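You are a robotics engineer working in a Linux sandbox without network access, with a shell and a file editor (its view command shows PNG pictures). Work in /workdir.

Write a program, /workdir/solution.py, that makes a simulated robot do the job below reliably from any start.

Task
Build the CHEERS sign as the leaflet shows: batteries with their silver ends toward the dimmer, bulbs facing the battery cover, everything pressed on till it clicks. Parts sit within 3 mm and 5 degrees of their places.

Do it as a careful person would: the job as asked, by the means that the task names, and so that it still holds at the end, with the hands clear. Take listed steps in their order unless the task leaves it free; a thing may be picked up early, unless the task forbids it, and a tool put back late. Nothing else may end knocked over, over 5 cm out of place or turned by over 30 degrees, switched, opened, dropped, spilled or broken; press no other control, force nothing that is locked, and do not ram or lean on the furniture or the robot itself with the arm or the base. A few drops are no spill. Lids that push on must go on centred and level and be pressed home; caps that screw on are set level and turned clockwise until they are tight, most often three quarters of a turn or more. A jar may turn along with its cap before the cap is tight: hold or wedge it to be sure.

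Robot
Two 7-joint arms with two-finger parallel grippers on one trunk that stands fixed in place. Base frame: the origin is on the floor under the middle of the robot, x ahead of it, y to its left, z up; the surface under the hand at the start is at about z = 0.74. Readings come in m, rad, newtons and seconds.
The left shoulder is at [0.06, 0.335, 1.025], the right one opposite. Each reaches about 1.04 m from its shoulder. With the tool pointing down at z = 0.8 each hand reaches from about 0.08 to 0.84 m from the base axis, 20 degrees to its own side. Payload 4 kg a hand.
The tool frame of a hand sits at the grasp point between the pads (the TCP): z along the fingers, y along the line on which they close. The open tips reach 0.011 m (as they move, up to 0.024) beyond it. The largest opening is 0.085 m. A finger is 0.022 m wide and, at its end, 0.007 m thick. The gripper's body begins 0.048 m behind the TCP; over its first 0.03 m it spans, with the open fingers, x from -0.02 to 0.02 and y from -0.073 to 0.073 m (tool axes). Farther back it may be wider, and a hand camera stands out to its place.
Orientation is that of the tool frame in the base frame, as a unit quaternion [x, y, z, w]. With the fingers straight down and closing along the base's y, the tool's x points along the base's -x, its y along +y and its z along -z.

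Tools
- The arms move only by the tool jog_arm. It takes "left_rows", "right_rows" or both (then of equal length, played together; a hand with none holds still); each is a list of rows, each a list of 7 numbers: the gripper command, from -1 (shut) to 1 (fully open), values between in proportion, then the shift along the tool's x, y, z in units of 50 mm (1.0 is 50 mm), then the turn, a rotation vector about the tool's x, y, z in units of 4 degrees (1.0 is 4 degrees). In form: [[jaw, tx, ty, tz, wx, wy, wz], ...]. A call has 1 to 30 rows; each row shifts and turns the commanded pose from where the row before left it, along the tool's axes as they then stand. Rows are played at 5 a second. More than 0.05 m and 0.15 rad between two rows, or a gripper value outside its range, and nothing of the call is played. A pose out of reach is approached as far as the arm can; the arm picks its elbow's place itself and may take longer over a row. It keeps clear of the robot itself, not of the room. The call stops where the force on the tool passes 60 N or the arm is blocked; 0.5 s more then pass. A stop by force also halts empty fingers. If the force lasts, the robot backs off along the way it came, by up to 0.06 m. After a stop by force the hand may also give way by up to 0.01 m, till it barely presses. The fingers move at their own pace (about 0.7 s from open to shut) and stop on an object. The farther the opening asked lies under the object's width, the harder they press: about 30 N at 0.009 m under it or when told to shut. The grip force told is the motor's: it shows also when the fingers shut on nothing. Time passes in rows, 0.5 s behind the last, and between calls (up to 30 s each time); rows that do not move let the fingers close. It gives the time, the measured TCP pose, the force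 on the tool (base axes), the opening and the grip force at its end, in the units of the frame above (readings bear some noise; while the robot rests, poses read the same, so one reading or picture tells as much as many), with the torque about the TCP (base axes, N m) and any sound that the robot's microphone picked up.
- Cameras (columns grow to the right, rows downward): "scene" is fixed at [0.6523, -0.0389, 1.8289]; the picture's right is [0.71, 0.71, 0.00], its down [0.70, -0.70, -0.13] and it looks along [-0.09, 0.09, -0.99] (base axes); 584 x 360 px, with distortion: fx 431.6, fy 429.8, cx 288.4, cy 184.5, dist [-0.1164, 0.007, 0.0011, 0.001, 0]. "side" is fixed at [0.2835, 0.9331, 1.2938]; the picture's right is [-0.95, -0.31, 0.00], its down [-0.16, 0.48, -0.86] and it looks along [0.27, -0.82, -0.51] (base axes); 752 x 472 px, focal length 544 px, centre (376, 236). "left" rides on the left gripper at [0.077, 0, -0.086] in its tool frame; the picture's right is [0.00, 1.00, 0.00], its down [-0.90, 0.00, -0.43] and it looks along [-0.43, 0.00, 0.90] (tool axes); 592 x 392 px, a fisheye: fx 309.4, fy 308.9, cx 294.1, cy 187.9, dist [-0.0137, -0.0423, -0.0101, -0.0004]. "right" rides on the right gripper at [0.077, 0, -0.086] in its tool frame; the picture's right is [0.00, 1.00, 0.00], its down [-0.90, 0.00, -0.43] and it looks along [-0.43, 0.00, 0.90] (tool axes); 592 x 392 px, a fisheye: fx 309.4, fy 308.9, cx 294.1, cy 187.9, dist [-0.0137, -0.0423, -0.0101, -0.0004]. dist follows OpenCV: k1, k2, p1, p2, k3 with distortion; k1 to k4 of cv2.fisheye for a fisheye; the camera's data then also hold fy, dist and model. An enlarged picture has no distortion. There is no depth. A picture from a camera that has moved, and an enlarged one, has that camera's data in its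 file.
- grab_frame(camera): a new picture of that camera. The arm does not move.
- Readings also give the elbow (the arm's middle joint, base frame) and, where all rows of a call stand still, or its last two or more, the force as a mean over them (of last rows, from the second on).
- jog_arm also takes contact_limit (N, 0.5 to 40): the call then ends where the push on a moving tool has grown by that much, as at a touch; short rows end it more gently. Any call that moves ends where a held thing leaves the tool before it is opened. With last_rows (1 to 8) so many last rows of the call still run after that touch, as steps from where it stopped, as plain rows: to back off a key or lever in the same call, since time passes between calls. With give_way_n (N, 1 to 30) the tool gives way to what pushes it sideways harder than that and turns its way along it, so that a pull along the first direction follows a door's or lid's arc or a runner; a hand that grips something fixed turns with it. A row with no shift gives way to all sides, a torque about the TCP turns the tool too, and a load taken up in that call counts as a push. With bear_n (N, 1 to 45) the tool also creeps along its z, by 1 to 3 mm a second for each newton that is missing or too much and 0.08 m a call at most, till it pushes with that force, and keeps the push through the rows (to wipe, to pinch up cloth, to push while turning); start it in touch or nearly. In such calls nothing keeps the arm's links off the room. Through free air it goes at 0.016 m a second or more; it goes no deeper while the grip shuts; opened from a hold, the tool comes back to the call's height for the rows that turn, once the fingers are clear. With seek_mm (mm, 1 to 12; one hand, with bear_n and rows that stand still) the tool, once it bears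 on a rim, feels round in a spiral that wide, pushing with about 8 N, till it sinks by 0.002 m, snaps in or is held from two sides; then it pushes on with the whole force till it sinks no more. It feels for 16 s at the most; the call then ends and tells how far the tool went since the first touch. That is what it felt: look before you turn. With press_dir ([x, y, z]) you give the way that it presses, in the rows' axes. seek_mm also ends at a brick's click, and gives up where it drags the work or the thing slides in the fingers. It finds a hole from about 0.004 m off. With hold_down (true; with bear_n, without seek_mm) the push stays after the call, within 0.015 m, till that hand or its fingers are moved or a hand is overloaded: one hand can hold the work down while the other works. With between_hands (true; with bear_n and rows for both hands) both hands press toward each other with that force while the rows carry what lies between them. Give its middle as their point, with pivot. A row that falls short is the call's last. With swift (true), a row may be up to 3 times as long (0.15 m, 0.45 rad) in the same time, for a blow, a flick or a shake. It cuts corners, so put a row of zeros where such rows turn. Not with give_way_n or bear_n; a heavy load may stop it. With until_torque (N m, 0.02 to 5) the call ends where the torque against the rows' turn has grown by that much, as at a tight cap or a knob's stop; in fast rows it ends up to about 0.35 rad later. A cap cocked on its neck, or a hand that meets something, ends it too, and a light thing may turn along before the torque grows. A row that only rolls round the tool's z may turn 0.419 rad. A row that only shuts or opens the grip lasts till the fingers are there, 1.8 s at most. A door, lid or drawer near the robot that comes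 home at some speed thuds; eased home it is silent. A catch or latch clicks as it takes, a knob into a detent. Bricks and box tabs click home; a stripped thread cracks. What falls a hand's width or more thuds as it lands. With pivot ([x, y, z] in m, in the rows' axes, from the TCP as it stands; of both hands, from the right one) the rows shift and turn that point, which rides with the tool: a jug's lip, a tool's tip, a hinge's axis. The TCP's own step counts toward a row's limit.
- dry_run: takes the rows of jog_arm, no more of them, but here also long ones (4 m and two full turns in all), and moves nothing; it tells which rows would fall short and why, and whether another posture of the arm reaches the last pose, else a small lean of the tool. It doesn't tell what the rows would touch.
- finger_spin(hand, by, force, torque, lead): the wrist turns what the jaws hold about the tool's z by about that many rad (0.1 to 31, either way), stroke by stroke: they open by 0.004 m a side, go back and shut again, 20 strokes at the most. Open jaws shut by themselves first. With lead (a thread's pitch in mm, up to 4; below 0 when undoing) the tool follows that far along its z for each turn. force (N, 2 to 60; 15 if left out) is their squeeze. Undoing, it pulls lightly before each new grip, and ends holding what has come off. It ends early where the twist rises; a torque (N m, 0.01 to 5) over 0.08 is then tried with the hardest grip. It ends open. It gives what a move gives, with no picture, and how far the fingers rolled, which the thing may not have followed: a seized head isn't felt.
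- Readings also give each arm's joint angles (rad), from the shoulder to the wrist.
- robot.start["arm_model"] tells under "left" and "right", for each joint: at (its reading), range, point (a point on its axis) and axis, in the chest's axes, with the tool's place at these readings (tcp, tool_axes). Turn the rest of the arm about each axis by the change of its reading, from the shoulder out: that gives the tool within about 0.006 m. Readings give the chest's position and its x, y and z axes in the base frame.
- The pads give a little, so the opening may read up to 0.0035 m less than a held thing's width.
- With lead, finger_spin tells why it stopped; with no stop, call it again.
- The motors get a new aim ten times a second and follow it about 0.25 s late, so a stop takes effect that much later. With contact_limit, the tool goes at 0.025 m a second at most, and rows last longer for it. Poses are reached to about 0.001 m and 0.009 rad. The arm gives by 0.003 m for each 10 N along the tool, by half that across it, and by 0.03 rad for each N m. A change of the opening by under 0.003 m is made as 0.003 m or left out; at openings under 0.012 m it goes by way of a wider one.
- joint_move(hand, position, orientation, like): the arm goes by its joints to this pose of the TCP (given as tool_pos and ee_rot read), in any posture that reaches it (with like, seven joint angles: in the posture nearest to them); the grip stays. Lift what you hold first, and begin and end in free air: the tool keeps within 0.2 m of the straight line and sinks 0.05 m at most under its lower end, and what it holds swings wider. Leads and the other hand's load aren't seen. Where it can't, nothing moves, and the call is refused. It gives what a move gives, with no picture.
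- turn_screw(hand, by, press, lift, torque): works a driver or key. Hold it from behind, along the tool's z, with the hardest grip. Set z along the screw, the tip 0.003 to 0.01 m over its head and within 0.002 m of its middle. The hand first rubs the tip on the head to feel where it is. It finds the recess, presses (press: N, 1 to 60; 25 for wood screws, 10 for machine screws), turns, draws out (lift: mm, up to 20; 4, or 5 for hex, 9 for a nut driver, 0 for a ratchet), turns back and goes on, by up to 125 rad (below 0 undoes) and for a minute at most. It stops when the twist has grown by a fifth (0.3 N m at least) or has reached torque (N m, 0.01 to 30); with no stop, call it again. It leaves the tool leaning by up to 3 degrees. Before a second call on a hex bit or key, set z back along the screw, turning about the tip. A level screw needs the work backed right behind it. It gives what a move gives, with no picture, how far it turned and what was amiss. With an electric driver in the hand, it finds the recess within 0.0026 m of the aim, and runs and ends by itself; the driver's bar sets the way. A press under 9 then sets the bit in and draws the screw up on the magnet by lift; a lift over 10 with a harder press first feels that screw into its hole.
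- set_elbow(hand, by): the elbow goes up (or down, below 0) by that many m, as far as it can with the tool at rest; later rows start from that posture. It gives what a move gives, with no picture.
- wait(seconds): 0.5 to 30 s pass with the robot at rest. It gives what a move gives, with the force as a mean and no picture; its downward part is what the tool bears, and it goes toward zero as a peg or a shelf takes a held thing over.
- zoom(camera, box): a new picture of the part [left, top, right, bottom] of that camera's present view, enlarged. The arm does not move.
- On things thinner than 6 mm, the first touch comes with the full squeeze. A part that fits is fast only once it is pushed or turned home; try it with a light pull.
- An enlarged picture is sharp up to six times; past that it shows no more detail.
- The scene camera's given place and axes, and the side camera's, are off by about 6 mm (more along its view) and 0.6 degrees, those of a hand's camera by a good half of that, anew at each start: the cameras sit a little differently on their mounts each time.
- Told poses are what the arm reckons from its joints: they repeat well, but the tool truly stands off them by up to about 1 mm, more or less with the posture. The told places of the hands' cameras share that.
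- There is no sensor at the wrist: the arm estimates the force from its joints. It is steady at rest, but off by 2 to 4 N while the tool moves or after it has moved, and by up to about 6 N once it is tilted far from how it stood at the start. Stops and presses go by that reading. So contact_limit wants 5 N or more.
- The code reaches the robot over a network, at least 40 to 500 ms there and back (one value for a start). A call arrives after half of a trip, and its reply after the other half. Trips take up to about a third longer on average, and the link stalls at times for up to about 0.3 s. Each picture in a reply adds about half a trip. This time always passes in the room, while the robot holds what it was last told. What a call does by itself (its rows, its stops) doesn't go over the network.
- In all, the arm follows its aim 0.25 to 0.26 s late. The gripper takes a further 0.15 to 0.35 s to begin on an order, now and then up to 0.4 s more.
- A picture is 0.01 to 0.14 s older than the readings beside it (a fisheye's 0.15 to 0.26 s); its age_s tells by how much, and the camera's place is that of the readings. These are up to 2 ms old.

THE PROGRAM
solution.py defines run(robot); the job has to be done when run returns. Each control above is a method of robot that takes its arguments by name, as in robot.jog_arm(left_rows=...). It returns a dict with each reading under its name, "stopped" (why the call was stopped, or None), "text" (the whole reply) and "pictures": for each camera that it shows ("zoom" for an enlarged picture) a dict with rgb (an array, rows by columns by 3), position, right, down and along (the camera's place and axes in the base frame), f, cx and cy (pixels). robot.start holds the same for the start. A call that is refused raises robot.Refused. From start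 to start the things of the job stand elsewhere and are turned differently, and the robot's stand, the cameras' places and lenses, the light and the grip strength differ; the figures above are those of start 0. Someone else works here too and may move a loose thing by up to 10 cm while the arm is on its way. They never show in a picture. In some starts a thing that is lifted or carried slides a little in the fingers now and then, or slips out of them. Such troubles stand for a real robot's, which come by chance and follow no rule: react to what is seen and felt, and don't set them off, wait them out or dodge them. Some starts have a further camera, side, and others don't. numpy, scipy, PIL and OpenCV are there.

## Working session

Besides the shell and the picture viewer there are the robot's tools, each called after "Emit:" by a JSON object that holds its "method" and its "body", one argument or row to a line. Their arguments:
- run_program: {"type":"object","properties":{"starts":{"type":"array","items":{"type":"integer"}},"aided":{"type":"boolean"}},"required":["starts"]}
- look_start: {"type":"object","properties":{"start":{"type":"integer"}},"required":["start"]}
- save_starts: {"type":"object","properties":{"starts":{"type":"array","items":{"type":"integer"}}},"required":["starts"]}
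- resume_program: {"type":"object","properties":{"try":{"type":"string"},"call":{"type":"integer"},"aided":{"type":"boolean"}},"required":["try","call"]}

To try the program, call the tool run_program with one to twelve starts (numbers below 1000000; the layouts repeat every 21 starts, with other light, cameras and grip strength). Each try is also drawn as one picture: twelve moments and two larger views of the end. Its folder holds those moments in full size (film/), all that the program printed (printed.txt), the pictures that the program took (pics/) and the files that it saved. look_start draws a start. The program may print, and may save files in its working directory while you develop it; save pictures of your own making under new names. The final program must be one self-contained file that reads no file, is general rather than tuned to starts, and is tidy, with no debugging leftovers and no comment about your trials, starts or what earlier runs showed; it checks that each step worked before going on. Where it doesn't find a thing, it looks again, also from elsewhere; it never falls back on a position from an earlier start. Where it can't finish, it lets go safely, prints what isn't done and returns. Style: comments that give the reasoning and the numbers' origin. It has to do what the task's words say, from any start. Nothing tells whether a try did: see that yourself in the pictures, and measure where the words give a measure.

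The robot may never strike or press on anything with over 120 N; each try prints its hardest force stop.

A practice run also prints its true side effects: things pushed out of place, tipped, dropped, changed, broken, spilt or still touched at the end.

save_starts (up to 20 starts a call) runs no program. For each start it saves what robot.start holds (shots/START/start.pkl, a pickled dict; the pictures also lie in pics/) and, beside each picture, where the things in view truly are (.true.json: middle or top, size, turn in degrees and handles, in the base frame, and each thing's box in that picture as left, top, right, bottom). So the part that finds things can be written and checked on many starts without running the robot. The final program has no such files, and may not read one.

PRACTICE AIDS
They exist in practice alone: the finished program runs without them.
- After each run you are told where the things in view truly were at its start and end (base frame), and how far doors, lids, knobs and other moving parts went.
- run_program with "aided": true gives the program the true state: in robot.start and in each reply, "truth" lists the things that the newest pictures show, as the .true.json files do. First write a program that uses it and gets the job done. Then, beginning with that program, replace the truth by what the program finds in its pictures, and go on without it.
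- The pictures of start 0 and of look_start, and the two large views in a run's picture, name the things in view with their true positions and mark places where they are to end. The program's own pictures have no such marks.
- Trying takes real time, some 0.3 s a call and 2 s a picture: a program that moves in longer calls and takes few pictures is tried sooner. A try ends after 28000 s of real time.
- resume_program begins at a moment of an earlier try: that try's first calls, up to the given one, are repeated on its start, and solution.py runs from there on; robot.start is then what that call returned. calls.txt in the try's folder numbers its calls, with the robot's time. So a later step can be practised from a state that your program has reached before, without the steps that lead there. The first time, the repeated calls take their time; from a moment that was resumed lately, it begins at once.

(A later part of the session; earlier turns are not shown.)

```bash
cd /workdir && cat src/p6_planner.py
```

```text
# ------------------------------------------------------------------------------------------
# Planning: how a part is held, by which hand, and where it is put down on the way.
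# ------------------------------------------------------------------------------------------

@dataclass(frozen=True)
class Pinch:
    """Two opposite faces of a part that the pads can close on."""
    middle: tuple       # between the pads, in the part's frame
    axis: int           # along which the fingers close
    width: float
    depths: tuple       # how far the tips may reach past the middle, the best first
    cost: float = 0     # of using it rather than the surest one
    fitting: float = 0  # the tool's greatest slant when fitting the part; 0: only for carrying
    leeway: float = 7   # how far from the middle the pads may then be


def figure_pinches(height, shoulders, spines):
    return [Pinch((0, -0.7, 50), 1, 17.5, (10,), fitting=20),   # bulbs and back
            Pinch((0, 0, 13), 0, 47, (8, 3.5, 1.5)),            # the foot's ends, to stand it up
            Pinch((0, 0, shoulders), 0, 44, (7, 4, 1), 2),
            *[Pinch((x, 0, height / 2), 2, height, (7, 4, 1), 2.5) for x in spines]]


# The holder leaves a gap of 28 for a finger of 22, so a battery goes in with little slant.
PINCHES = {
    **{kind: figure_pinches(76, 58, (0,)) for kind in "CESR"},
    "H": figure_pinches(76, 58, (-14, 14)),
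    "shamrock": figure_pinches(73, 44.5, (0,)),
    "battery": [Pinch((0, 0, 0), 1, 14, (5.3, 4, 2.5), fitting=10, leeway=2.5),
                *[Pinch((0, 0, z), 1, 14, (5.3, 4, 2.5), abs(z) / 12) for z in (-16, -8, 8, 16)],
                *[Pinch((0, y, 0.3), 2, 50, (5.3, 3.5, 1.8), 2 + abs(y) / 5) for y in (-5, 0, 5)]],
    "cover": [Pinch((0, 0, 14), 1, 31, (8, 4), fitting=20),
              *[Pinch((x, 0, 14), 1, 31, (8, 4), 1) for x in (-45, 45)]],
    "knob": [Pinch((0, 0, 10), 1, 22.4, (7, 4, 2), fitting=28)],
}


@lru_cache(maxsize=None)
def gripper_skin(opening, width):
    """Points on the gripper. The fingers are as long as when they have closed to width; the
    hand's boxes are 4 larger all round, which its coarser points need."""
    tip = fingertip(width)
    return np.vstack([skin(*box, 3) for box in finger_boxes(opening, tip)]
                     + [skin(*(np.sort(box) + (-4, 4)), 10) for box in hand_boxes(opening, tip)])


@lru_cache(maxsize=None)
def thing_skin(kind):
    return skin(*BOUNDS[kind], 8)


class Relief:
    """The height of whatever is on the table, on a 1 mm grid, widened by a margin. Since the
    hand comes and goes straight down and up, a pose that is above the relief can be reached."""
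    CORNER = np.array([0, -800])

    def __init__(self, things, margin, under=None):
        self.height = np.full((1200, 1800), TABLE_Z, np.float32) if under is None else under.height.copy()
        for thing in things:
            for _, corners in SHAPES[thing.kind]:
                corners = carry(thing.pose, corners)
                hull = cv2.convexHull(np.round(corners[:, :2] - self.CORNER)[:, ::-1].astype(np.int32))
                left, top = np.maximum(hull.min((0, 1)) - margin - 1, 0)
                right, bottom = np.maximum(hull.max((0, 1)) + margin + 2, 0)
                window = self.height[top:bottom, left:right]
                if window.size:
                    patch = cv2.fillConvexPoly(np.zeros(window.shape, np.uint8), hull - (left, top), 1)
                    window[grown(patch, margin) & (window < corners[:, 2].max())] = corners[:, 2].max()

    def clearance(self, poses, points):
        points = carry(poses, points)
        row, column = np.moveaxis((points[..., :2] - self.CORNER + 0.5).astype(int), -1, 0)
        return (points[..., 2] - self.height[row.clip(0, 1199), column.clip(0, 1799)]).min()


@dataclass
class Grasp:
    arm: Arm
    thing: Thing
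    pinch: Pinch
    opening: float       # of the fingers, while they come and go
    tool: np.ndarray     # the tool's pose when it closes
    grip: np.ndarray     # the thing's pose in the tool's frame
    joints: np.ndarray = None   # the posture above it
    cost: float = 0
    skim: float = 1.5    # the tips' least height over what lies below: poses are good to about 1

    def can_fit(self, seat):
        """The pads must push it in about straight, and near enough to where they were meant to."""
        off_centre = carry(self.grip, np.array(self.pinch.middle, float))[0, 0]
        return slant(seat @ inv(self.grip)) < self.pinch.fitting and abs(off_centre) < self.pinch.leeway

    def can_set_down(self, rest):
        """Beyond about 60 degrees of slant the boxes on the wrist touch the table."""
        tool = rest @ inv(self.grip)
        return slant(tool) < 63 and abs(tool[2, 1]) < 0.1 and carry(tool, self.skin)[:, 2].min() > self.skim

    @property
    def skin(self):
        return gripper_skin(self.opening, self.pinch.width)

    @property
    def laden_skin(self):
        return np.vstack([self.skin, carry(self.grip, thing_skin(self.thing.kind))])


@dataclass
class Move:
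    grasp: Grasp
    target: np.ndarray   # the thing's pose at the end
    joints: np.ndarray   # the posture above that
    final: bool          # the target is the thing's seat, not a stop on the table
    cost: float


class Planner:
    # Room left round other things, and between each open pad and the part: ample if it can be had.
    # The third figure is the greatest cost of a pinch that is allowed: a tight spot is the lesser evil.
    CARE = ((9, 7, 1.9), (4, 5, 1.9), (2, 3.5, 1.9), (4, 5, 9), (2, 3.5, 9), (1, 2.5, 9))
    HOVER = 65    # above a grasp; the tips then clear a standing figure, and the camera sees it
    # The idle arm waits with its hand 260 before its shoulder and 250 over the table.
    PARKED = np.array([0, -0.05, 0, 2.1, 0, 1.09, 0])

    def __init__(self, arms, table):
        self.arms, self.table = arms, table
        self.spoilt = []   # tool poses at which something has gone wrong in the present step

    def aversion(self, tool):
        """A cost that makes a second try differ from the first, and rules out a third alike."""
        alike = sum(norm(tool[:3, 3] - other[:3, 3]) < 15 and np.trace(tool.T[:3, :3] @ other[:3, :3]) > 2.96
                    for other in self.spoilt)   # that trace means 11 degrees
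        return 3 * alike if alike < 2 else np.inf

    def other(self, arm):
        return self.arms[1 - self.arms.index(arm)]

    def room(self, arm, joints, idle):
        """The room that postures have to spare, between the links' middle lines and: the other
        arm, the columns under the shoulders, and the table's ends (a wall may stand 100 beyond)."""
        links, others = arm.chain(joints)[1][:, 2:], self.other(arm).chain(idle)[1][0]
        room = np.minimum(norm(links[:, :, None] - others).min((1, 2)) - 220, links[:, 4:, 0].min(1) - 230)
        if self.table.base:
            room = np.minimum(room, 635 - abs(links[..., 1] - self.table.base.pose[1, 3]).max(1))
        return room

    @staticmethod
    def strain(joints, start):
        """Low for an elbow that is up and bent, a wrist that isn't twisted, and a short way."""
        return (joints[..., 2] ** 2 + 0.3 * joints[..., 4] ** 2 + 3 * np.maximum(0.7 - joints[..., 3], 0)
                + 0.25 * abs(joints - start).max(-1))

    def posture(self, arm, tool, lift=0.0, start=None):
        """The best posture at lift above a tool pose from which the arm can go down to it."""
        if norm(tool[:3, 3] - arm.HAND * tool[:3, 2] - arm.shoulder) > 730:
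            return None
        low, high = arm.postures(tool), arm.postures(raised(tool, lift))
        fits = abs(low - high).max(1) < 1
        if fits.any():
            fits &= np.minimum(self.room(arm, low, self.PARKED), self.room(arm, high, self.PARKED)) > 0
        strain = np.where(fits, self.strain(high, arm.joints if start is None else start), np.inf)
        return high[np.argmin(strain)] if fits.any() else None

    def airspace(self, without=None):
        """The relief that a travelling hand keeps above."""
        return Relief([thing for thing in self.table.things if thing is not without], 14)

    def lift(self, tool, points, airspace):
        return max(self.HOVER, 20 - airspace.clearance(tool, points))

    def way(self, arm, goal, points, airspace):
        """Postures that lead to the goal: straight there if that is free, else with the arm
        raised at the shoulder, else by ever wider detours."""
        ends, up = np.array([arm.joints, goal]), -np.eye(7)[1]
        dice = np.random.default_rng(0)
        detours = [[], *(ends + rise * up for rise in (0.08, 0.16, 0.28)),
                   *(np.clip(ends + 0.25 * up + dice.normal(0, spread, (2, 7)), arm.LOWEST, arm.HIGHEST)
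                     for spread in np.linspace(0.05, 0.6, 600))]
        # A start that is already too close may be left, but must not get any worse.
        idle = self.other(arm).joints
        least_height = min(10, airspace.clearance(arm.chain(arm.joints)[0], points) - 1)
        least_room = min(-25, self.room(arm, arm.joints, idle)[0] - 5)
        for detour in detours:
            way = [arm.joints, *detour, goal]
            path = np.vstack([np.linspace(a, b, 3 + int(abs(b - a).max() / 0.03)) for a, b in zip(way, way[1:])])
            if (self.room(arm, path, idle).min() > least_room
                    and airspace.clearance(arm.chain(path)[0], points[::3]) > least_height):
                return [stop for a, b in zip(way, way[1:]) for stop in self.legs(arm, a, b)]
        raise Setback("there is no free way for the arm")

    def legs(self, arm, start, goal):
        """joint_move takes the even way only if the tool stays near the straight line (200 aside,
        50 under), so a way is halved till it does, with room to spare."""
        places = arm.chain(np.linspace(start, goal, 21))[0][:, :3, 3]
        if (norm(places - np.linspace(places[0], places[-1], 21)).max() < 130
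                and places[:, 2].min() > places[[0, -1], 2].min() - 30):
            return [goal]
        return self.legs(arm, start, (start + goal) / 2) + self.legs(arm, (start + goal) / 2, goal)

    def viewpoint(self, arm, point, distance, yaw, look_ahead):
        """A posture from which the hand's camera sees a point: as nearly as can be from the
        given distance, with the given yaw and that many degrees off the vertical."""
        airspace, wishes = self.airspace(), itertools.product(range(-180, 180, 20), range(-20, 41, 10))
        for more_yaw, more_ahead in sorted(wishes, key=lambda wish: abs(wish[0]) + 2 * abs(wish[1])):
            # The camera sits at (77, 0, -86) and looks 25.5 degrees off the fingers.
            tool = turn("z", yaw + more_yaw) @ turn("y", 25.5 - look_ahead - more_ahead) @ DOWN
            tool = shift(*point) @ tool @ turn("y", -25.5) @ shift(z=-distance) @ turn("y", 25.5) \
                @ shift(-77, 0, 86)
            joints = self.posture(arm, tool)
            if joints is not None and airspace.clearance(tool, gripper_skin(85, 0)) > 25:
                return joints
        return None

    def holds(self, thing, pinches):
        """(cost, pinch, tool pose at the pinch's middle, the same with its lean) for each way of
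        coming at a thing from above. The tool may swing about the closing line. To reach farther
        it may also lean sideways a little; the thing then rights itself between the pads."""
        for pinch, twin, side in itertools.product(pinches, twins(thing.kind), (1, -1)):
            across = side * (thing.pose @ twin)[:3, pinch.axis]
            if abs(across[2]) > 0.5 or side < 0 and thing.kind in SYMMETRY:
                continue
            along = np.cross(across, (0, 0, -1)) / norm(across[:2])
            frame = shift(*carry(thing.pose @ twin, np.array(pinch.middle, float))[0])
            frame[:3, :3] = np.c_[along, across, np.cross(along, across)]
            leans = (0,) if thing.kind == "knob" else (0, 6, -6, 11, -11, 16, -16)
            for swing, lean in itertools.product((0, 8, 16, 24, 33, 42, 52), leans):
                for pitch in {swing, -swing}:
                    cost = pinch.cost + (swing / 30) ** 2 + abs(lean) / 3
                    yield (cost, pinch, frame @ turn("y", pitch),
                           frame @ turn("x", lean) @ turn("y", pitch))

    def grasps(self, thing, pinches, gap, relief, airspace, useful):
        """The grasps that are free and within reach, the best first. useful(grasp) sorts out
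        those that are of no use afterwards."""
        found = []
        for cost, pinch, square, leaning in sorted(self.holds(thing, pinches), key=lambda hold: hold[0]):
            if len(found) > 12 and cost > min(grasp.cost for grasp in found) + 2:
                break
            for arm in self.arms:
                if norm(leaning[:3, 3] - (arm.HAND + 20) * leaning[:3, 2] - arm.shoulder) > 740:
                    continue
                for depth in pinch.depths:
                    back = shift(z=depth - fingertip(pinch.width))
                    grasp = Grasp(arm, thing, pinch, min(pinch.width + 2 * gap, 85), leaning @ back,
                                  inv(square @ back) @ thing.pose)
                    if useful(grasp) and relief.clearance(grasp.tool, grasp.skin) > grasp.skim:
                        lift = self.lift(grasp.tool, grasp.laden_skin, airspace)
                        grasp.joints = self.posture(arm, grasp.tool, lift)
                        if grasp.joints is not None and self.aversion(grasp.tool) < np.inf:
                            grasp.cost = cost + self.aversion(grasp.tool) + self.strain(grasp.joints, arm.joints)
                            found.append(grasp)
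                        break
        return sorted(found, key=lambda grasp: grasp.cost)

    def refresh(self, grasp, planned):
        """Carry a grasp over from the pose that it was planned for to the thing's latest one."""
        thing = grasp.thing
        tool = min((thing.pose @ twin @ inv(planned) @ grasp.tool for twin in twins(thing.kind)),
                   key=lambda tool: norm(untwist(inv(grasp.tool) @ tool)))
        change = untwist(inv(grasp.tool) @ tool)
        relief = Relief(self.table.things, 1)
        if (norm(change[:3]) > 12 or norm(change[3:]) > 8 or relief.clearance(tool, grasp.skin) < 0.5
                or self.posture(grasp.arm, tool) is None):
            raise Setback(f"the {thing.kind} lies otherwise than was thought")
        grasp.tool = tool

    def placings(self, grasp, targets, relief, airspace, final):
        """The moves that bring a grasped thing to some of these poses, the easiest first."""
        moves = []
        for target in targets:
            tool = target @ inv(grasp.grip)
            if relief.clearance(tool, grasp.skin) > grasp.skim:
                lift = self.lift(tool, grasp.laden_skin, airspace)
                joints = self.posture(grasp.arm, tool, lift, grasp.joints)
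                if joints is not None and (final or not self.aversion(tool)):
                    cost = grasp.cost + self.strain(joints, grasp.joints)
                    moves.append(Move(grasp, target, joints, final, cost))
        return sorted(moves, key=lambda move: move.cost)

    def stops(self, kind, rest, near, airspace):
        """For each free spot before or beside the base, the poses that a thing can take there."""
        base = self.table.base.pose[:3, 3]
        spots = [np.array([x, y]) for x in base[0] + np.arange(-240, 1, 30)
                 for y in base[1] + np.arange(-440, 441, 40) if x > 330]
        for spot in sorted(spots, key=lambda spot: norm((spot - (base[0] - 160, near)) * (1.5, 1))):
            poses = [shift(*spot, TABLE_Z) @ turn("z", yaw) @ rest for yaw in range(0, 360, 30)]
            poses = [pose for pose in poses if airspace.clearance(pose, thing_skin(kind)) > -5]
            if poses:
                yield poses

    def surroundings(self, thing, margin):
        """Reliefs of all other things: for the fingers, for travelling, and for fitting (there the
        fingers belong close to the base, and to the neighbours)."""
        others = [other for other in self.table.things if other is not thing]
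        return (Relief(others, margin), self.airspace(thing),
                Relief([other for other in others if other is not self.table.base], 2))

    def route(self, thing, seat, moves, care, around, held=None):
        """The first of so many moves that bring a thing to its seat, or None. With no seat, any
        free spot will do. held is the grasp if the thing is in a hand already."""
        (_, gap, dearest), (others, airspace, on_base) = care, around

        def grasps(pinches, useful):
            if held:
                return [held] if held.pinch in pinches and useful(held) else []
            pinches = [pinch for pinch in pinches if pinch.cost <= dearest]
            return self.grasps(thing, pinches, gap, Relief([thing], 1, others), airspace, useful)

        if moves == 1 and seat is not None:
            found, seats = [], [seat @ twin for twin in twins(thing.kind)]
            for grasp in grasps([pinch for pinch in PINCHES[thing.kind] if pinch.fitting],
                                lambda grasp: grasp.can_fit(seat)):
                if not found or grasp.cost < min(move.cost for move in found):
                    found += self.placings(grasp, seats, on_base, airspace, True)
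            return min(found, key=lambda move: move.cost, default=None)
        # The move before the fitting leaves the thing the way up in which it is fitted. Any other
        # leaves it as it lies, or as it hangs in the hand if that is all that can be done.
        rests = sorted(RESTS[thing.kind], key=lambda rest: -rest[2, :3] @ thing.pose[2, :3])
        if moves == 2:
            rests = RESTS[thing.kind][:1]
        elif not held:
            rests = rests[:1]
        elif seat is None:
            rests += lying(thing.kind, DOWN @ shift(*-held.grip[:3, 3]) @ held.grip)
        near = thing.middle[1] if seat is None else (thing.middle[1] + 2 * seat[1, 3]) / 3
        for rest in rests:
            found = grasps(PINCHES[thing.kind], lambda grasp: grasp.can_set_down(rest))
            for i, grasp in enumerate(found):
                if sum(earlier.arm is grasp.arm for earlier in found[:i]) > 2:
                    continue
                for poses in itertools.islice(self.stops(thing.kind, rest, near, airspace), 40):
                    for move in self.placings(grasp, poses, others, airspace, False)[:4]:
                        there = Thing(thing.kind, move.target)
                        if seat is None or self.route(there, seat, moves - 1, care, around):
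                            return move
        return None

    def onward(self, held, seat):
        """The move for a thing that is in the hand already."""
        goals = [(seat, moves) for moves in (1, 2, 3) if seat is not None] + [(None, 1)]
        for (seat, moves), care in itertools.product(goals, self.CARE[:2]):
            if move := self.route(held.thing, seat, moves, care, self.surroundings(held.thing, care[0]), held):
                return move
        return None

    def plan(self, kind, seat):
        """The next move toward having a thing of this kind on its seat, or None."""
        # One that has fallen on the base comes first, since it is in the way.
        things = sorted(self.table.loose(kind), key=lambda thing: (
            thing.match < 0.72, thing.bottom < TABLE_Z + 20, norm(thing.middle - seat[:3, 3])))
        for care, moves, thing in itertools.product(self.CARE, (1, 2, 3), things):
            if move := self.route(thing, seat, moves, care, self.surroundings(thing, care[0])):
                return move
        # It is hemmed in: a neighbour has to go.
        for care, thing, other in itertools.product(self.CARE, things, self.table.loose()):
            if other is not thing and norm(other.middle - thing.middle) < 110:
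                if move := self.route(other, None, 1, care, self.surroundings(other, care[0])):
                    return move
        return None
```

```bash
cd /workdir && cat src/p7_job.py src/z_dev.py
```

```text
# ------------------------------------------------------------------------------------------
# The job.
# ------------------------------------------------------------------------------------------

# The leaflet's steps in their order: each part with its seat in the base's frame. A battery's
# z, its silver end, points along the base's x to the dimmer; the figures' -y faces the cover.
STEPS = [*[("battery", shift(*holder, BASE_TOP + 11) @ turn("y", 90)) for holder in HOLDERS],
         ("cover", shift(*HOLDERS[1], BASE_TOP)),
         ("knob", shift(*DIMMER, BASE_TOP)),
         *[(kind, shift(*socket, BASE_TOP))
           for kind, socket in zip(["shamrock", *"CHEERS", "shamrock"], SOCKETS)]]


class Job:
    ZOOM = [134, 10, 454, 330]   # the fisheye's middle: 70 degrees wide, the fingers at the bottom
    TOUCH = 6                    # N; the force reading wanders by 2 to 4 N in a move
    # How high above its seat a part that is out of line comes to rest: on the holder's dividers,
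    # on the holder itself, on the shaft, or (a figure) on the pins.
    RIMS = {"battery": 15, "cover": 19, "knob": 11}

    def __init__(self, robot):
        self.robot = robot
        self.arms = [Arm(robot, side) for side in ("left", "right")]
        self.table = Table()
        self.planner = Planner(self.arms, self.table)
        self.held = None        # the grasp, while a thing is in a hand
        self.last_seen = None   # where the thing in work was last
        self.looks = 0          # since the base was last seen whole

    # ---- Getting about ---------------------------------------------------------------------

    def outline(self, arm):
        """The points of a hand and its load, and the relief that they have to stay above."""
        if self.held and self.held.arm is arm:
            return self.held.laden_skin, self.planner.airspace(self.held.thing)
        return gripper_skin(round(arm.opening), 0), self.planner.airspace()

    def go(self, arm, joints):
        if abs(arm.joints - joints).max() > 0.02:
            for stop in self.planner.way(arm, joints, *self.outline(arm)):
                reply = arm.swing(stop)
                self.check_hold()
                if reply["stopped"]:
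                    raise Setback(reply["stopped"])

    def travel(self, arm, joints):
        """One arm works at a time; the other is parked first."""
        other = self.planner.other(arm)
        if abs(other.joints - Planner.PARKED).max() > 0.2:
            self.go(other, Planner.PARKED)
        self.go(arm, joints)

    def rise(self, arm, at_least=0.0):
        """Straight up, till the hand is above everything near it."""
        points, airspace = self.outline(arm)
        height = max(at_least, 20 - airspace.clearance(arm.pose, points))
        if height > 3:
            arm.jog(raised(arm.pose, min(height, 130)), 12)

    def lower(self, arm, goal, expected=0):
        """Sideways to above a pose, then slowly down till it is reached or something is touched,
        as is expected below the given height. Returns how far above the pose the tool stopped."""
        height = arm.pose[2, 3] - goal[2, 3]
        arm.jog(raised(goal, height), 10)
        for _ in range(6):
            # A long descent strays by up to 1.5, so it is aimed again shortly before the end.
            stop = 25 if height > 40 else 0
            reply = arm.jog(raised(goal, stop), 2.5, contact_limit=self.TOUCH)
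            before, height = height, arm.pose[2, 3] - goal[2, 3]
            # A stray force reading also stops the tool, but doesn't keep it from going on.
            if (height < expected or before - height < 4) if reply["stopped"] else not stop:
                break
        self.check_hold()
        return height

    # ---- Looking ---------------------------------------------------------------------------

    def picture(self, arm):
        arm.note(self.robot.wait(seconds=0.5))   # a picture is up to 0.26 s older than its pose
        self.check_hold()
        picture = self.robot.zoom(camera=arm.side, box=self.ZOOM)["pictures"]["zoom"]
        return View(picture, arm.pose, arm.mount, arm.solids(False) + self.planner.other(arm).solids(True))

    def look(self, arm):
        """Take a picture, and bring the base, the load and the loose things up to date by it."""
        view = self.picture(arm)
        if self.held:
            self.held.thing.pose = self.held.arm.pose @ self.held.grip
        # Glare can also hide the base, so a view doesn't count against one that has just found it.
        self.looks += 1
        if not self.table.follow_base(view) and self.looks > 3:
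            self.rise(arm)
            self.locate_base(arm)
            raise Setback("the base did not look as expected, and has been located anew")
        if self.held:
            self.measure_grip(view)
        self.table.update(view)
        return view

    def visit(self, arm, point, distance, yaw=0, look_ahead=0):
        """Go to where a point is seen, if there is such a place. yaw counts from the wrist's
        easiest position, in which the camera is on the far side of the hand."""
        bearing = heading(np.subtract(point, arm.shoulder))
        joints = self.planner.viewpoint(arm, point, distance, bearing + 180 + yaw, look_ahead)
        if joints is not None:
            self.travel(arm, joints)
        return joints is not None

    def locate_base(self, arm):
        """Find the base from high above, starting with the middle of the space before the robot."""
        for x, y in ((580, 150), (580, 0), (580, 300), (480, 150), (680, 150), (580, -150)):
            if self.visit(arm, (x, y, TABLE_Z), 480, look_ahead=-5):
                view = self.picture(arm)
                if self.table.find_base(view):
                    self.looks = 0
                    return view
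        raise Setback("the base is not to be seen")

    def calibrate(self, arm):
        """A hand's camera sits some 4 mm and 0.4 degrees off its told pose. Views of the base
        from opposite sides, slants and distances tell that error from the base's own place."""
        views, base = [self.locate_base(arm)], self.table.base
        point = base.middle + (0, np.clip(arm.shoulder[1] - base.middle[1], -130, 130), 0)
        for yaw, look_ahead in ((-75, 25), (0, -15), (75, 25)):
            if self.visit(arm, point, 210, yaw, look_ahead):
                views.append(self.picture(arm))
        before = base.pose, arm.mount.pose
        adjust(views, self.table.things, [Freedom(base, shift(*base.middle), (10, 10, 0, 0, 0, 3)),
                                          Freedom(arm.mount, arm.mount.pose, (4, 4, 6, 0.4, 0.4, 0.4))],
               (12, 8, 5, 3, 1.5, 1))
        if min(view.judge(base, self.table.things)[1] for view in views) < Table.LIKELY:
            base.pose, arm.mount.pose = before
            raise Setback("the views of the base don't agree")

    def find_leaflet(self):
        """It is of interest only as the one tall thing near the parts."""
        arm, base = self.arms[0], self.table.base
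        for behind, distance, look_ahead in ((190, 430, -35), (240, 480, -45), (130, 380, -25)):
            views = [self.picture(arm) for side in (-50, 50)
                     if self.visit(arm, base.middle + (behind, side, 0), distance, 0, look_ahead)]
            if leaflet := len(views) == 2 and sighted_leaflet(*views, base):
                return self.table.things.append(leaflet)
        print("No leaflet is to be seen behind the base.")

    def survey(self, round_=0, until=lambda: False):
        """Look all over the table; each further round does it from nearer and from other sides."""
        spots = [(140, 0), (140, 340), (-130, 340), (-130, 0), (-130, -340), (140, -340)]
        if round_:
            spots = [(x * (-1) ** row, 440 - 220 * row) for row in range(5) for x in (190, 0, -190)]
        for x, y in spots:
            self.inspect(self.table.base.middle + (x, y, 0), 320 if round_ else 400, (0, 60, -60)[round_ % 3])
            if until():
                return

    def nearer_first(self, point):
        return sorted(self.arms, key=lambda arm: norm(point - arm.shoulder))

    def inspect(self, point, distance, yaw=0):
        for arm in self.nearer_first(point):
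            if self.visit(arm, point, distance, yaw, look_ahead=-10 if point[0] > 620 else 5):
                return self.look(arm)
        return None

    def identify(self, thing):
        """Look squarely at a figure's face, or down on a battery, to learn which way round it is."""
        standing = thing.kind in FIGURES and abs(thing.pose[2, 1]) < 0.5
        for arm, yaw in itertools.product(self.nearer_first(thing.middle), (0, 180, 30, 210)):
            yaw += heading(thing.pose[:3, 1]) - heading(thing.middle - arm.shoulder)
            if self.visit(arm, thing.middle, 220, yaw, look_ahead=55 * standing):
                self.look(arm)
            if thing.sided or thing not in self.table.things:
                return
        raise Setback(f"it can't be seen which way round the {thing.kind} is")

    def search(self, kind, rounds):
        """Look for a part: round where it was last seen, then everywhere."""
        if self.last_seen is not None:
            point, self.last_seen = np.r_[self.last_seen[:2], TABLE_Z], None
            for distance, yaw in ((330, 0), (280, 80)):
                self.inspect(point, distance, yaw)
                if self.table.loose(kind):
                    return
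        round_ = next(rounds)
        if round_ > 3:
            raise Impasse(f"no {kind} is to be seen where it can be taken")
        self.survey(round_, until=lambda: round_ < 2 and self.table.loose(kind))

    # ---- Holding ---------------------------------------------------------------------------

    def check_hold(self):
        """The fingers close further once a thing has slipped out."""
        grasp = self.held
        if grasp:
            self.last_seen = carry(grasp.arm.pose @ grasp.grip, BOUNDS[grasp.thing.kind].mean(1))[0]
            if grasp.arm.width < grasp.pinch.width - 8 and not grasp.arm.clicked:
                self.table.things.remove(grasp.thing)
                self.held = self.table.carried = None
                grasp.arm.set_opening(85)
                raise Setback(f"the {grasp.thing.kind} has slipped out of the fingers")

    def measure_grip(self, view):
        """The pads fix a thing across them, but it can slide along them and swing between them."""
        grasp, things = self.held, self.table.things
        thing, tool = grasp.thing, grasp.arm.pose
        pads = tool @ shift(*carry(grasp.grip, np.array(grasp.pinch.middle, float))[0])
        before, middle = thing.pose, thing.middle
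        # Its depth between the pads is known better from the grasp than from the picture, so that
        # is set free only if the thing has plainly moved.
        miss = adjust([view], things, [Freedom(thing, pads, (2, 1, 0, 0.3, 3, 0.3))], (5, 3, 1.5, 1))
        moved, flat = norm(thing.middle - middle) > 2, thing.pose
        if moved or miss > 0.9:
            thing.pose = before
            better = adjust([view], things, [Freedom(thing, pads, (4, 1, 4, 0.3, 4, 0.3))], (9, 5, 3, 1.5, 1))
            if better > (1 if moved else 0.8) * miss:
                thing.pose = flat
        grasp.grip = inv(tool) @ thing.pose

    def take(self, grasp):
        arm, thing = grasp.arm, grasp.thing
        self.last_seen, planned = thing.middle, thing.pose
        self.travel(arm, grasp.joints)
        arm.set_opening(max(grasp.opening, 60))   # so that the fingers hide less
        self.look(arm)
        # It may have been moved, or have been taken for something else from afar.
        thing = min(self.table.loose(thing.kind), key=lambda it: norm(it.middle - self.last_seen), default=None)
        if thing is None:
            raise Setback(f"the {grasp.thing.kind} is not where it was")
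        grasp.thing = thing
        self.planner.refresh(grasp, planned)
        arm.set_opening(grasp.opening)
        if self.lower(arm, grasp.tool) > 2:
            raise Setback(f"the fingers met something on their way to the {thing.kind}")
        grasp.grip = shift(*(inv(arm.pose) @ grasp.tool)[:3, 3] * (1, 0, 1)) @ grasp.grip
        arm.set_opening(0)
        if abs(arm.width - grasp.pinch.width) > 4.5:
            arm.set_opening(grasp.opening)
            raise Setback(f"the fingers did not close on the {thing.kind} as they should")
        # From here on a touch ends each descent, so the tips may come right down to the table.
        self.held, self.table.carried, grasp.skim, arm.clicked = grasp, thing, -2.5, False
        self.rise(arm, Planner.HOVER)
        self.check_hold()

    def let_go(self):
        grasp, arm = self.held, self.held.arm
        grasp.thing.pose = arm.pose @ grasp.grip
        arm.set_opening(grasp.opening)
        self.held = self.table.carried = None
        self.rise(arm, Planner.HOVER)

    def set_down(self, move):
        grasp, arm = move.grasp, move.grasp.arm
        self.travel(arm, move.joints)
        self.look(arm)
        others, airspace, _ = self.planner.surroundings(grasp.thing, 1)
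        if not (self.planner.placings(grasp, [move.target], others, airspace, False)
                and others.clearance(move.target, thing_skin(grasp.thing.kind)) > -5):
            raise Setback("the spot is taken, or the part has slid too far in the fingers")
        if self.lower(arm, raised(move.target @ inv(grasp.grip), -4), 6) > 9:
            raise Setback(f"the {grasp.thing.kind} met something above the table")
        self.let_go()
        grasp.thing.pose = move.target

    def unload(self):
        """Put the load on any free spot, or else gently on whatever is under it."""
        grasp = self.held
        if move := self.planner.onward(grasp, None):
            return self.set_down(move)
        grasp.thing.pose = grasp.arm.pose @ grasp.grip
        self.lower(grasp.arm, raised(grasp.arm.pose, TABLE_Z - grasp.thing.bottom))
        self.let_go()

    def fit(self, move, seat):
        """Line the held part up with its seat by pictures that show both, and press it home."""
        grasp, arm, base = move.grasp, move.grasp.arm, self.table.base
        thing, rim = grasp.thing, self.RIMS.get(grasp.thing.kind, 10)
        seat = min((seat @ twin for twin in twins(thing.kind)),
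                   key=lambda pose: norm(untwist(inv(base.pose @ pose) @ move.target)[3:]))

        def aim():
            self.look(arm)
            if not grasp.can_fit(base.pose @ seat):
                raise Setback(f"the {thing.kind} has slid too far in the fingers")
            return base.pose @ seat @ inv(grasp.grip)

        self.travel(arm, move.joints)
        if self.lower(arm, raised(aim(), rim + 8)) > 3:
            raise Setback(f"the {thing.kind} met something above its seat")
        for attempt in range(3):
            goal = aim()
            height = self.lower(arm, goal, rim + 2)
            # Pushed down on one end, a battery or the cover would only swing in the fingers.
            if height < rim - 3 or thing.kind not in ("battery", "cover"):
                stuck = not arm.clicked and (height > rim - 3 or attempt)
                arm.press(25 + 5 * attempt, **({"seek_mm": 3 + attempt} if stuck else {}))
            if arm.clicked:
                self.let_go()
                return self.table.fix(thing, seat)
            self.check_hold()
            arm.jog(raised(arm.pose, goal[2, 3] + rim + 8 - arm.pose[2, 3]), 5)
        grasp.pinch = replace(grasp.pinch, fitting=0)   # so that it is put down and grasped anew
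        raise Setback(f"the {thing.kind} does not click home")

    def confirm(self, thing, arm):
        """A click tells that a part is fast; a picture has to show that it is so in its own place."""
        for yaw in (None, 0, 70, -70):
            view = self.look(arm) if yaw is None else self.inspect(thing.middle, 240, yaw)
            if view:
                middle = thing.middle
                adjust([view], self.table.things, [sliding(thing, 2, 2)], (5, 3, 1.5, 1))
                there = view.judge(thing, self.table.things)[1] > 0.5 and norm(thing.middle - middle) < 3
                self.table.carry_fitted()
                if there:
                    return
        raise Setback(f"the {thing.kind} has clicked, but is not seen in its place")

    # ---- The steps -------------------------------------------------------------------------

    def persist(self, action, tries):
        """Repeat an action, drawing back after each setback, till it goes through."""
        for left in reversed(range(tries)):
            try:
                return action()
            except (Setback, self.robot.Refused) as setback:
                print(f"Setback: {setback}")
                if not left:
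                    raise
                for arm in self.arms:
                    self.rise(arm)

    def build(self, kind, seat):
        """Bring one part to its seat, by as many moves as that takes."""
        rounds, self.planner.spoilt = itertools.count(), []

        def advance():
            for _ in range(12):
                goal = self.table.base.pose @ seat
                if self.held:
                    move = self.planner.onward(self.held, goal if self.held.thing.kind == kind else None)
                    if move is None:
                        self.unload()
                    elif move.final:
                        self.fit(move, seat)
                        return move.grasp
                    else:
                        with self.noting_setbacks(move.target @ inv(move.grasp.grip)):
                            self.set_down(move)
                elif (move := self.planner.plan(kind, goal)) is None:
                    self.search(kind, rounds)
                elif move.final and not move.grasp.thing.sided:
                    self.identify(move.grasp.thing)
                else:
                    with self.noting_setbacks(move.grasp.tool):
                        self.take(move.grasp)
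            raise Setback(f"the {kind} comes no nearer to its place")

        grasp = self.persist(advance, 14)
        self.persist(lambda: self.confirm(grasp.thing, grasp.arm), 3)

    @contextmanager
    def noting_setbacks(self, tool):
        try:
            yield
        except (Setback, self.robot.Refused):
            self.planner.spoilt.append(tool)
            raise

    def prepare(self):
        for arm in reversed(self.arms):
            self.persist(lambda: self.calibrate(arm), 3)
        self.persist(self.find_leaflet, 3)
        self.persist(self.survey, 3)

    def clear_away(self):
        """Leave nothing in the fingers, and take both hands away."""
        if self.held:
            self.unload()
        for arm in self.arms:
            self.rise(arm)
            self.go(arm, Planner.PARKED)


def run(robot):
    job, to_do = Job(robot), list(STEPS)
    try:
        job.prepare()
        while to_do:
            job.build(*to_do[0])
            to_do.pop(0)
    except (Setback, Impasse, robot.Refused) as reason:
        print(f"Giving up, as {reason}. Not done: " + ", ".join(kind for kind, _ in to_do))
    with suppress(Setback, robot.Refused):
        job.persist(job.clear_away, 3)


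# ======================= development only =======================
import pickle, time, traceback, functools
np.set_printoptions(precision=1, suppress=True, linewidth=200)
DEV = {"n": 0, "t": 0, "truth": None, "job": None}
NAME={'battery':'battery','battery cover':'cover','dimmer knob':'knob','shamrock':'shamrock','sign base':'base','cell rest':'rest','leaflet':'leaflet'}
def desc(t):
    up = t.pose[2, :3]
    yaw = heading(t.pose[:3, 2] if t.kind == 'battery' else t.pose[:3, 0])
    return "%s %s yaw %.1f up %s" % (t.kind, t.middle, yaw, np.array2string(up, precision=2))
LOG = open("log.txt", "w"); _print = print
def log(*a): _print("[%6.1f]" % DEV["t"], *a, flush=True, file=LOG)
def print(*a): log("!!", *a); _print("[%.0f]" % DEV["t"], *a)
class Spy:
    def __init__(s, r): s.r = r; s.start = r.start; s.Refused = r.Refused
    def __getattr__(s, name):
        f = getattr(s.r, name)
        def g(**kw):
            try: o = f(**kw)
            except s.Refused as e: log("      ~ refused", name, str(e)[:100]); raise
            DEV["t"] = o.get("time_s", DEV["t"])
            if name == "zoom": DEV["pic"] = o["pictures"]["zoom"]; DEV["truth"] = o.get("truth")
            extra = [l.replace("the force on the tool changed by as much as was asked","touch").replace("; the commanded pose now lies on the row's line, as far along as the tool got","")[:170] for l in o["text"].split("\n") if l and not l.startswith(("left_", "right_", "chest", "time_s", "left joints", "right joints")) and name != "zoom" and not l.startswith("truth")]
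            if extra and name != "wait": log("      ~", name, {k: v for k, v in kw.items() if k in ("contact_limit", "bear_n", "seek_mm")}, " / ".join(extra))
            return o
        return g
def wrap(cls, name):
    def deco(h):
        f = getattr(cls, name)
        setattr(cls, name, lambda *a, **k: h(f, *a, **k))
    return deco
@wrap(Job, "picture")
def _(f, job, arm):
    v = f(job, arm); DEV["n"] += 1; v.n = DEV["n"]
    g = job.held
    ok, jpg = cv2.imencode(".png", DEV["pic"]["rgb"])
    pickle.dump(dict(pic={**DEV["pic"], "rgb": None}, png=jpg, mount=arm.mount.pose, side=arm.side, tool=arm.pose, width=arm.width,
                     blinds=arm.solids(False) + job.planner.other(arm).solids(True), truth=DEV["truth"],
                     things=[(t.kind, t.pose, t.seat) for t in job.table.things],
                     held=g and (job.table.things.index(g.thing), g.grip, PINCHES[g.thing.kind][0].middle if g.pinch not in PINCHES[g.thing.kind] else g.pinch.middle)), open("v%03d.pkl" % v.n, "wb"))
    return v
@wrap(Table, "update")
def _(f, tb, v):
    before = {t: t.pose for t in tb.things}; t0 = time.process_time()
    f(tb, v)
    for t in before:
        if t not in tb.things: log("   v%d  - lost" % v.n, desc(t))
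        elif t.seat is None and t.kind != 'base' and norm(t.middle - Thing(t.kind, before[t]).middle) > 3: log("   v%d  * moved" % v.n, desc(t), t.middle - Thing(t.kind, before[t]).middle)
    for t in tb.things:
        if t not in before: log("   v%d  + new" % v.n, desc(t), "%.2f %.2f" % v.judge(t, tb.things))
@wrap(Table, "follow_base")
def _(f, tb, v):
    b = tb.base.pose; r = f(tb, v); d = untwist(inv(b) @ tb.base.pose); j = v.judge(tb.base, tb.things)
    if not r or norm(d[:2]) > 2.5 or (j[0] > 0.08 and j[1] < 0.7): log("   v%d  base" % v.n, r, d, "%.2f %.2f" % j)
    return r
@wrap(Job, "calibrate")
def _(f, job, arm):
    f(job, arm); log("calibrated", arm.side, np.array2string(untwist(inv(shift(77,0,-86)@turn('y',-25.45)@turn('z',90))@arm.mount.pose), precision=2), desc(job.table.base))
@wrap(Job, "find_leaflet")
def _(f, job):
    f(job); t = job.table.things[-1]; log("leaflet", t.pose[:3, 3], heading(t.pose[:3, 0]))
@wrap(Job, "measure_grip")
def _(f, job, v):
    g = job.held; m = np.array(g.pinch.middle, float); a = g.grip
    f(job, v)
    log("   v%d  grip" % v.n, carry(g.grip, m)[0], "d", carry(g.grip, m)[0] - carry(a, m)[0], untwist(g.grip @ inv(a))[3:], "%.2f %.2f" % v.judge(g.thing, job.table.things), "w %.1f" % g.arm.width)
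@wrap(Job, "take")
def _(f, job, g):
    log("TAKE", g.arm.side, desc(g.thing), "pinch", PINCHES[g.thing.kind].index(g.pinch), "slant %.0f lean %.0f open %.0f" % (slant(g.tool), np.degrees(np.arcsin(g.tool[2, 1])), g.opening))
    f(job, g)
@wrap(Job, "set_down")
def _(f, job, m):
    log(" PUT", desc(Thing(m.grasp.thing.kind, m.target))); f(job, m)
@wrap(Job, "fit")
def _(f, job, m, seat):
    log(" FIT", m.grasp.thing.kind); f(job, m, seat)
@wrap(Job, "lower")
def _(f, job, arm, goal, *a):
    r = f(job, arm, goal, *a); log("      lower h %.1f" % r, arm.clicked, "err", (arm.pose - goal)[:2, 3], untwist(arm.pose @ inv(goal))[3:]); DEV["goal"] = goal; return r
@wrap(Arm, "press")
def _(f, arm, force, **k):
    r = f(arm, force, **k); log("      press", force, k, arm.clicked, (arm.pose - DEV["goal"])[:3, 3]); return r
@wrap(Job, "confirm")
def _(f, job, t, arm):
    n = DEV["n"]; f(job, t, arm); log("   confirmed", t.kind, "after", DEV["n"] - n)
    if DEV["truth"]:
        T = DEV["truth"]; T = T["things"] if isinstance(T, dict) else T
        c = min(T, key=lambda x: norm(np.array(x["centre"]) * 1000 - t.middle)); log("   truth", c["name"], c["centre"], c["yaw"], c.get("tilt"), "mine", t.middle)
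@wrap(Job, "identify")
def _(f, job, t):
    log("IDENTIFY", desc(t)); f(job, t)
@wrap(Job, "search")
def _(f, job, k, r):
    log("SEARCH", k, r); f(job, k, r)
_run = run
def run(robot):
    try: _run(Spy(robot))
    except Exception: traceback.print_exc(file=__import__("sys").stdout)
    print("END pictures", DEV["n"])
```

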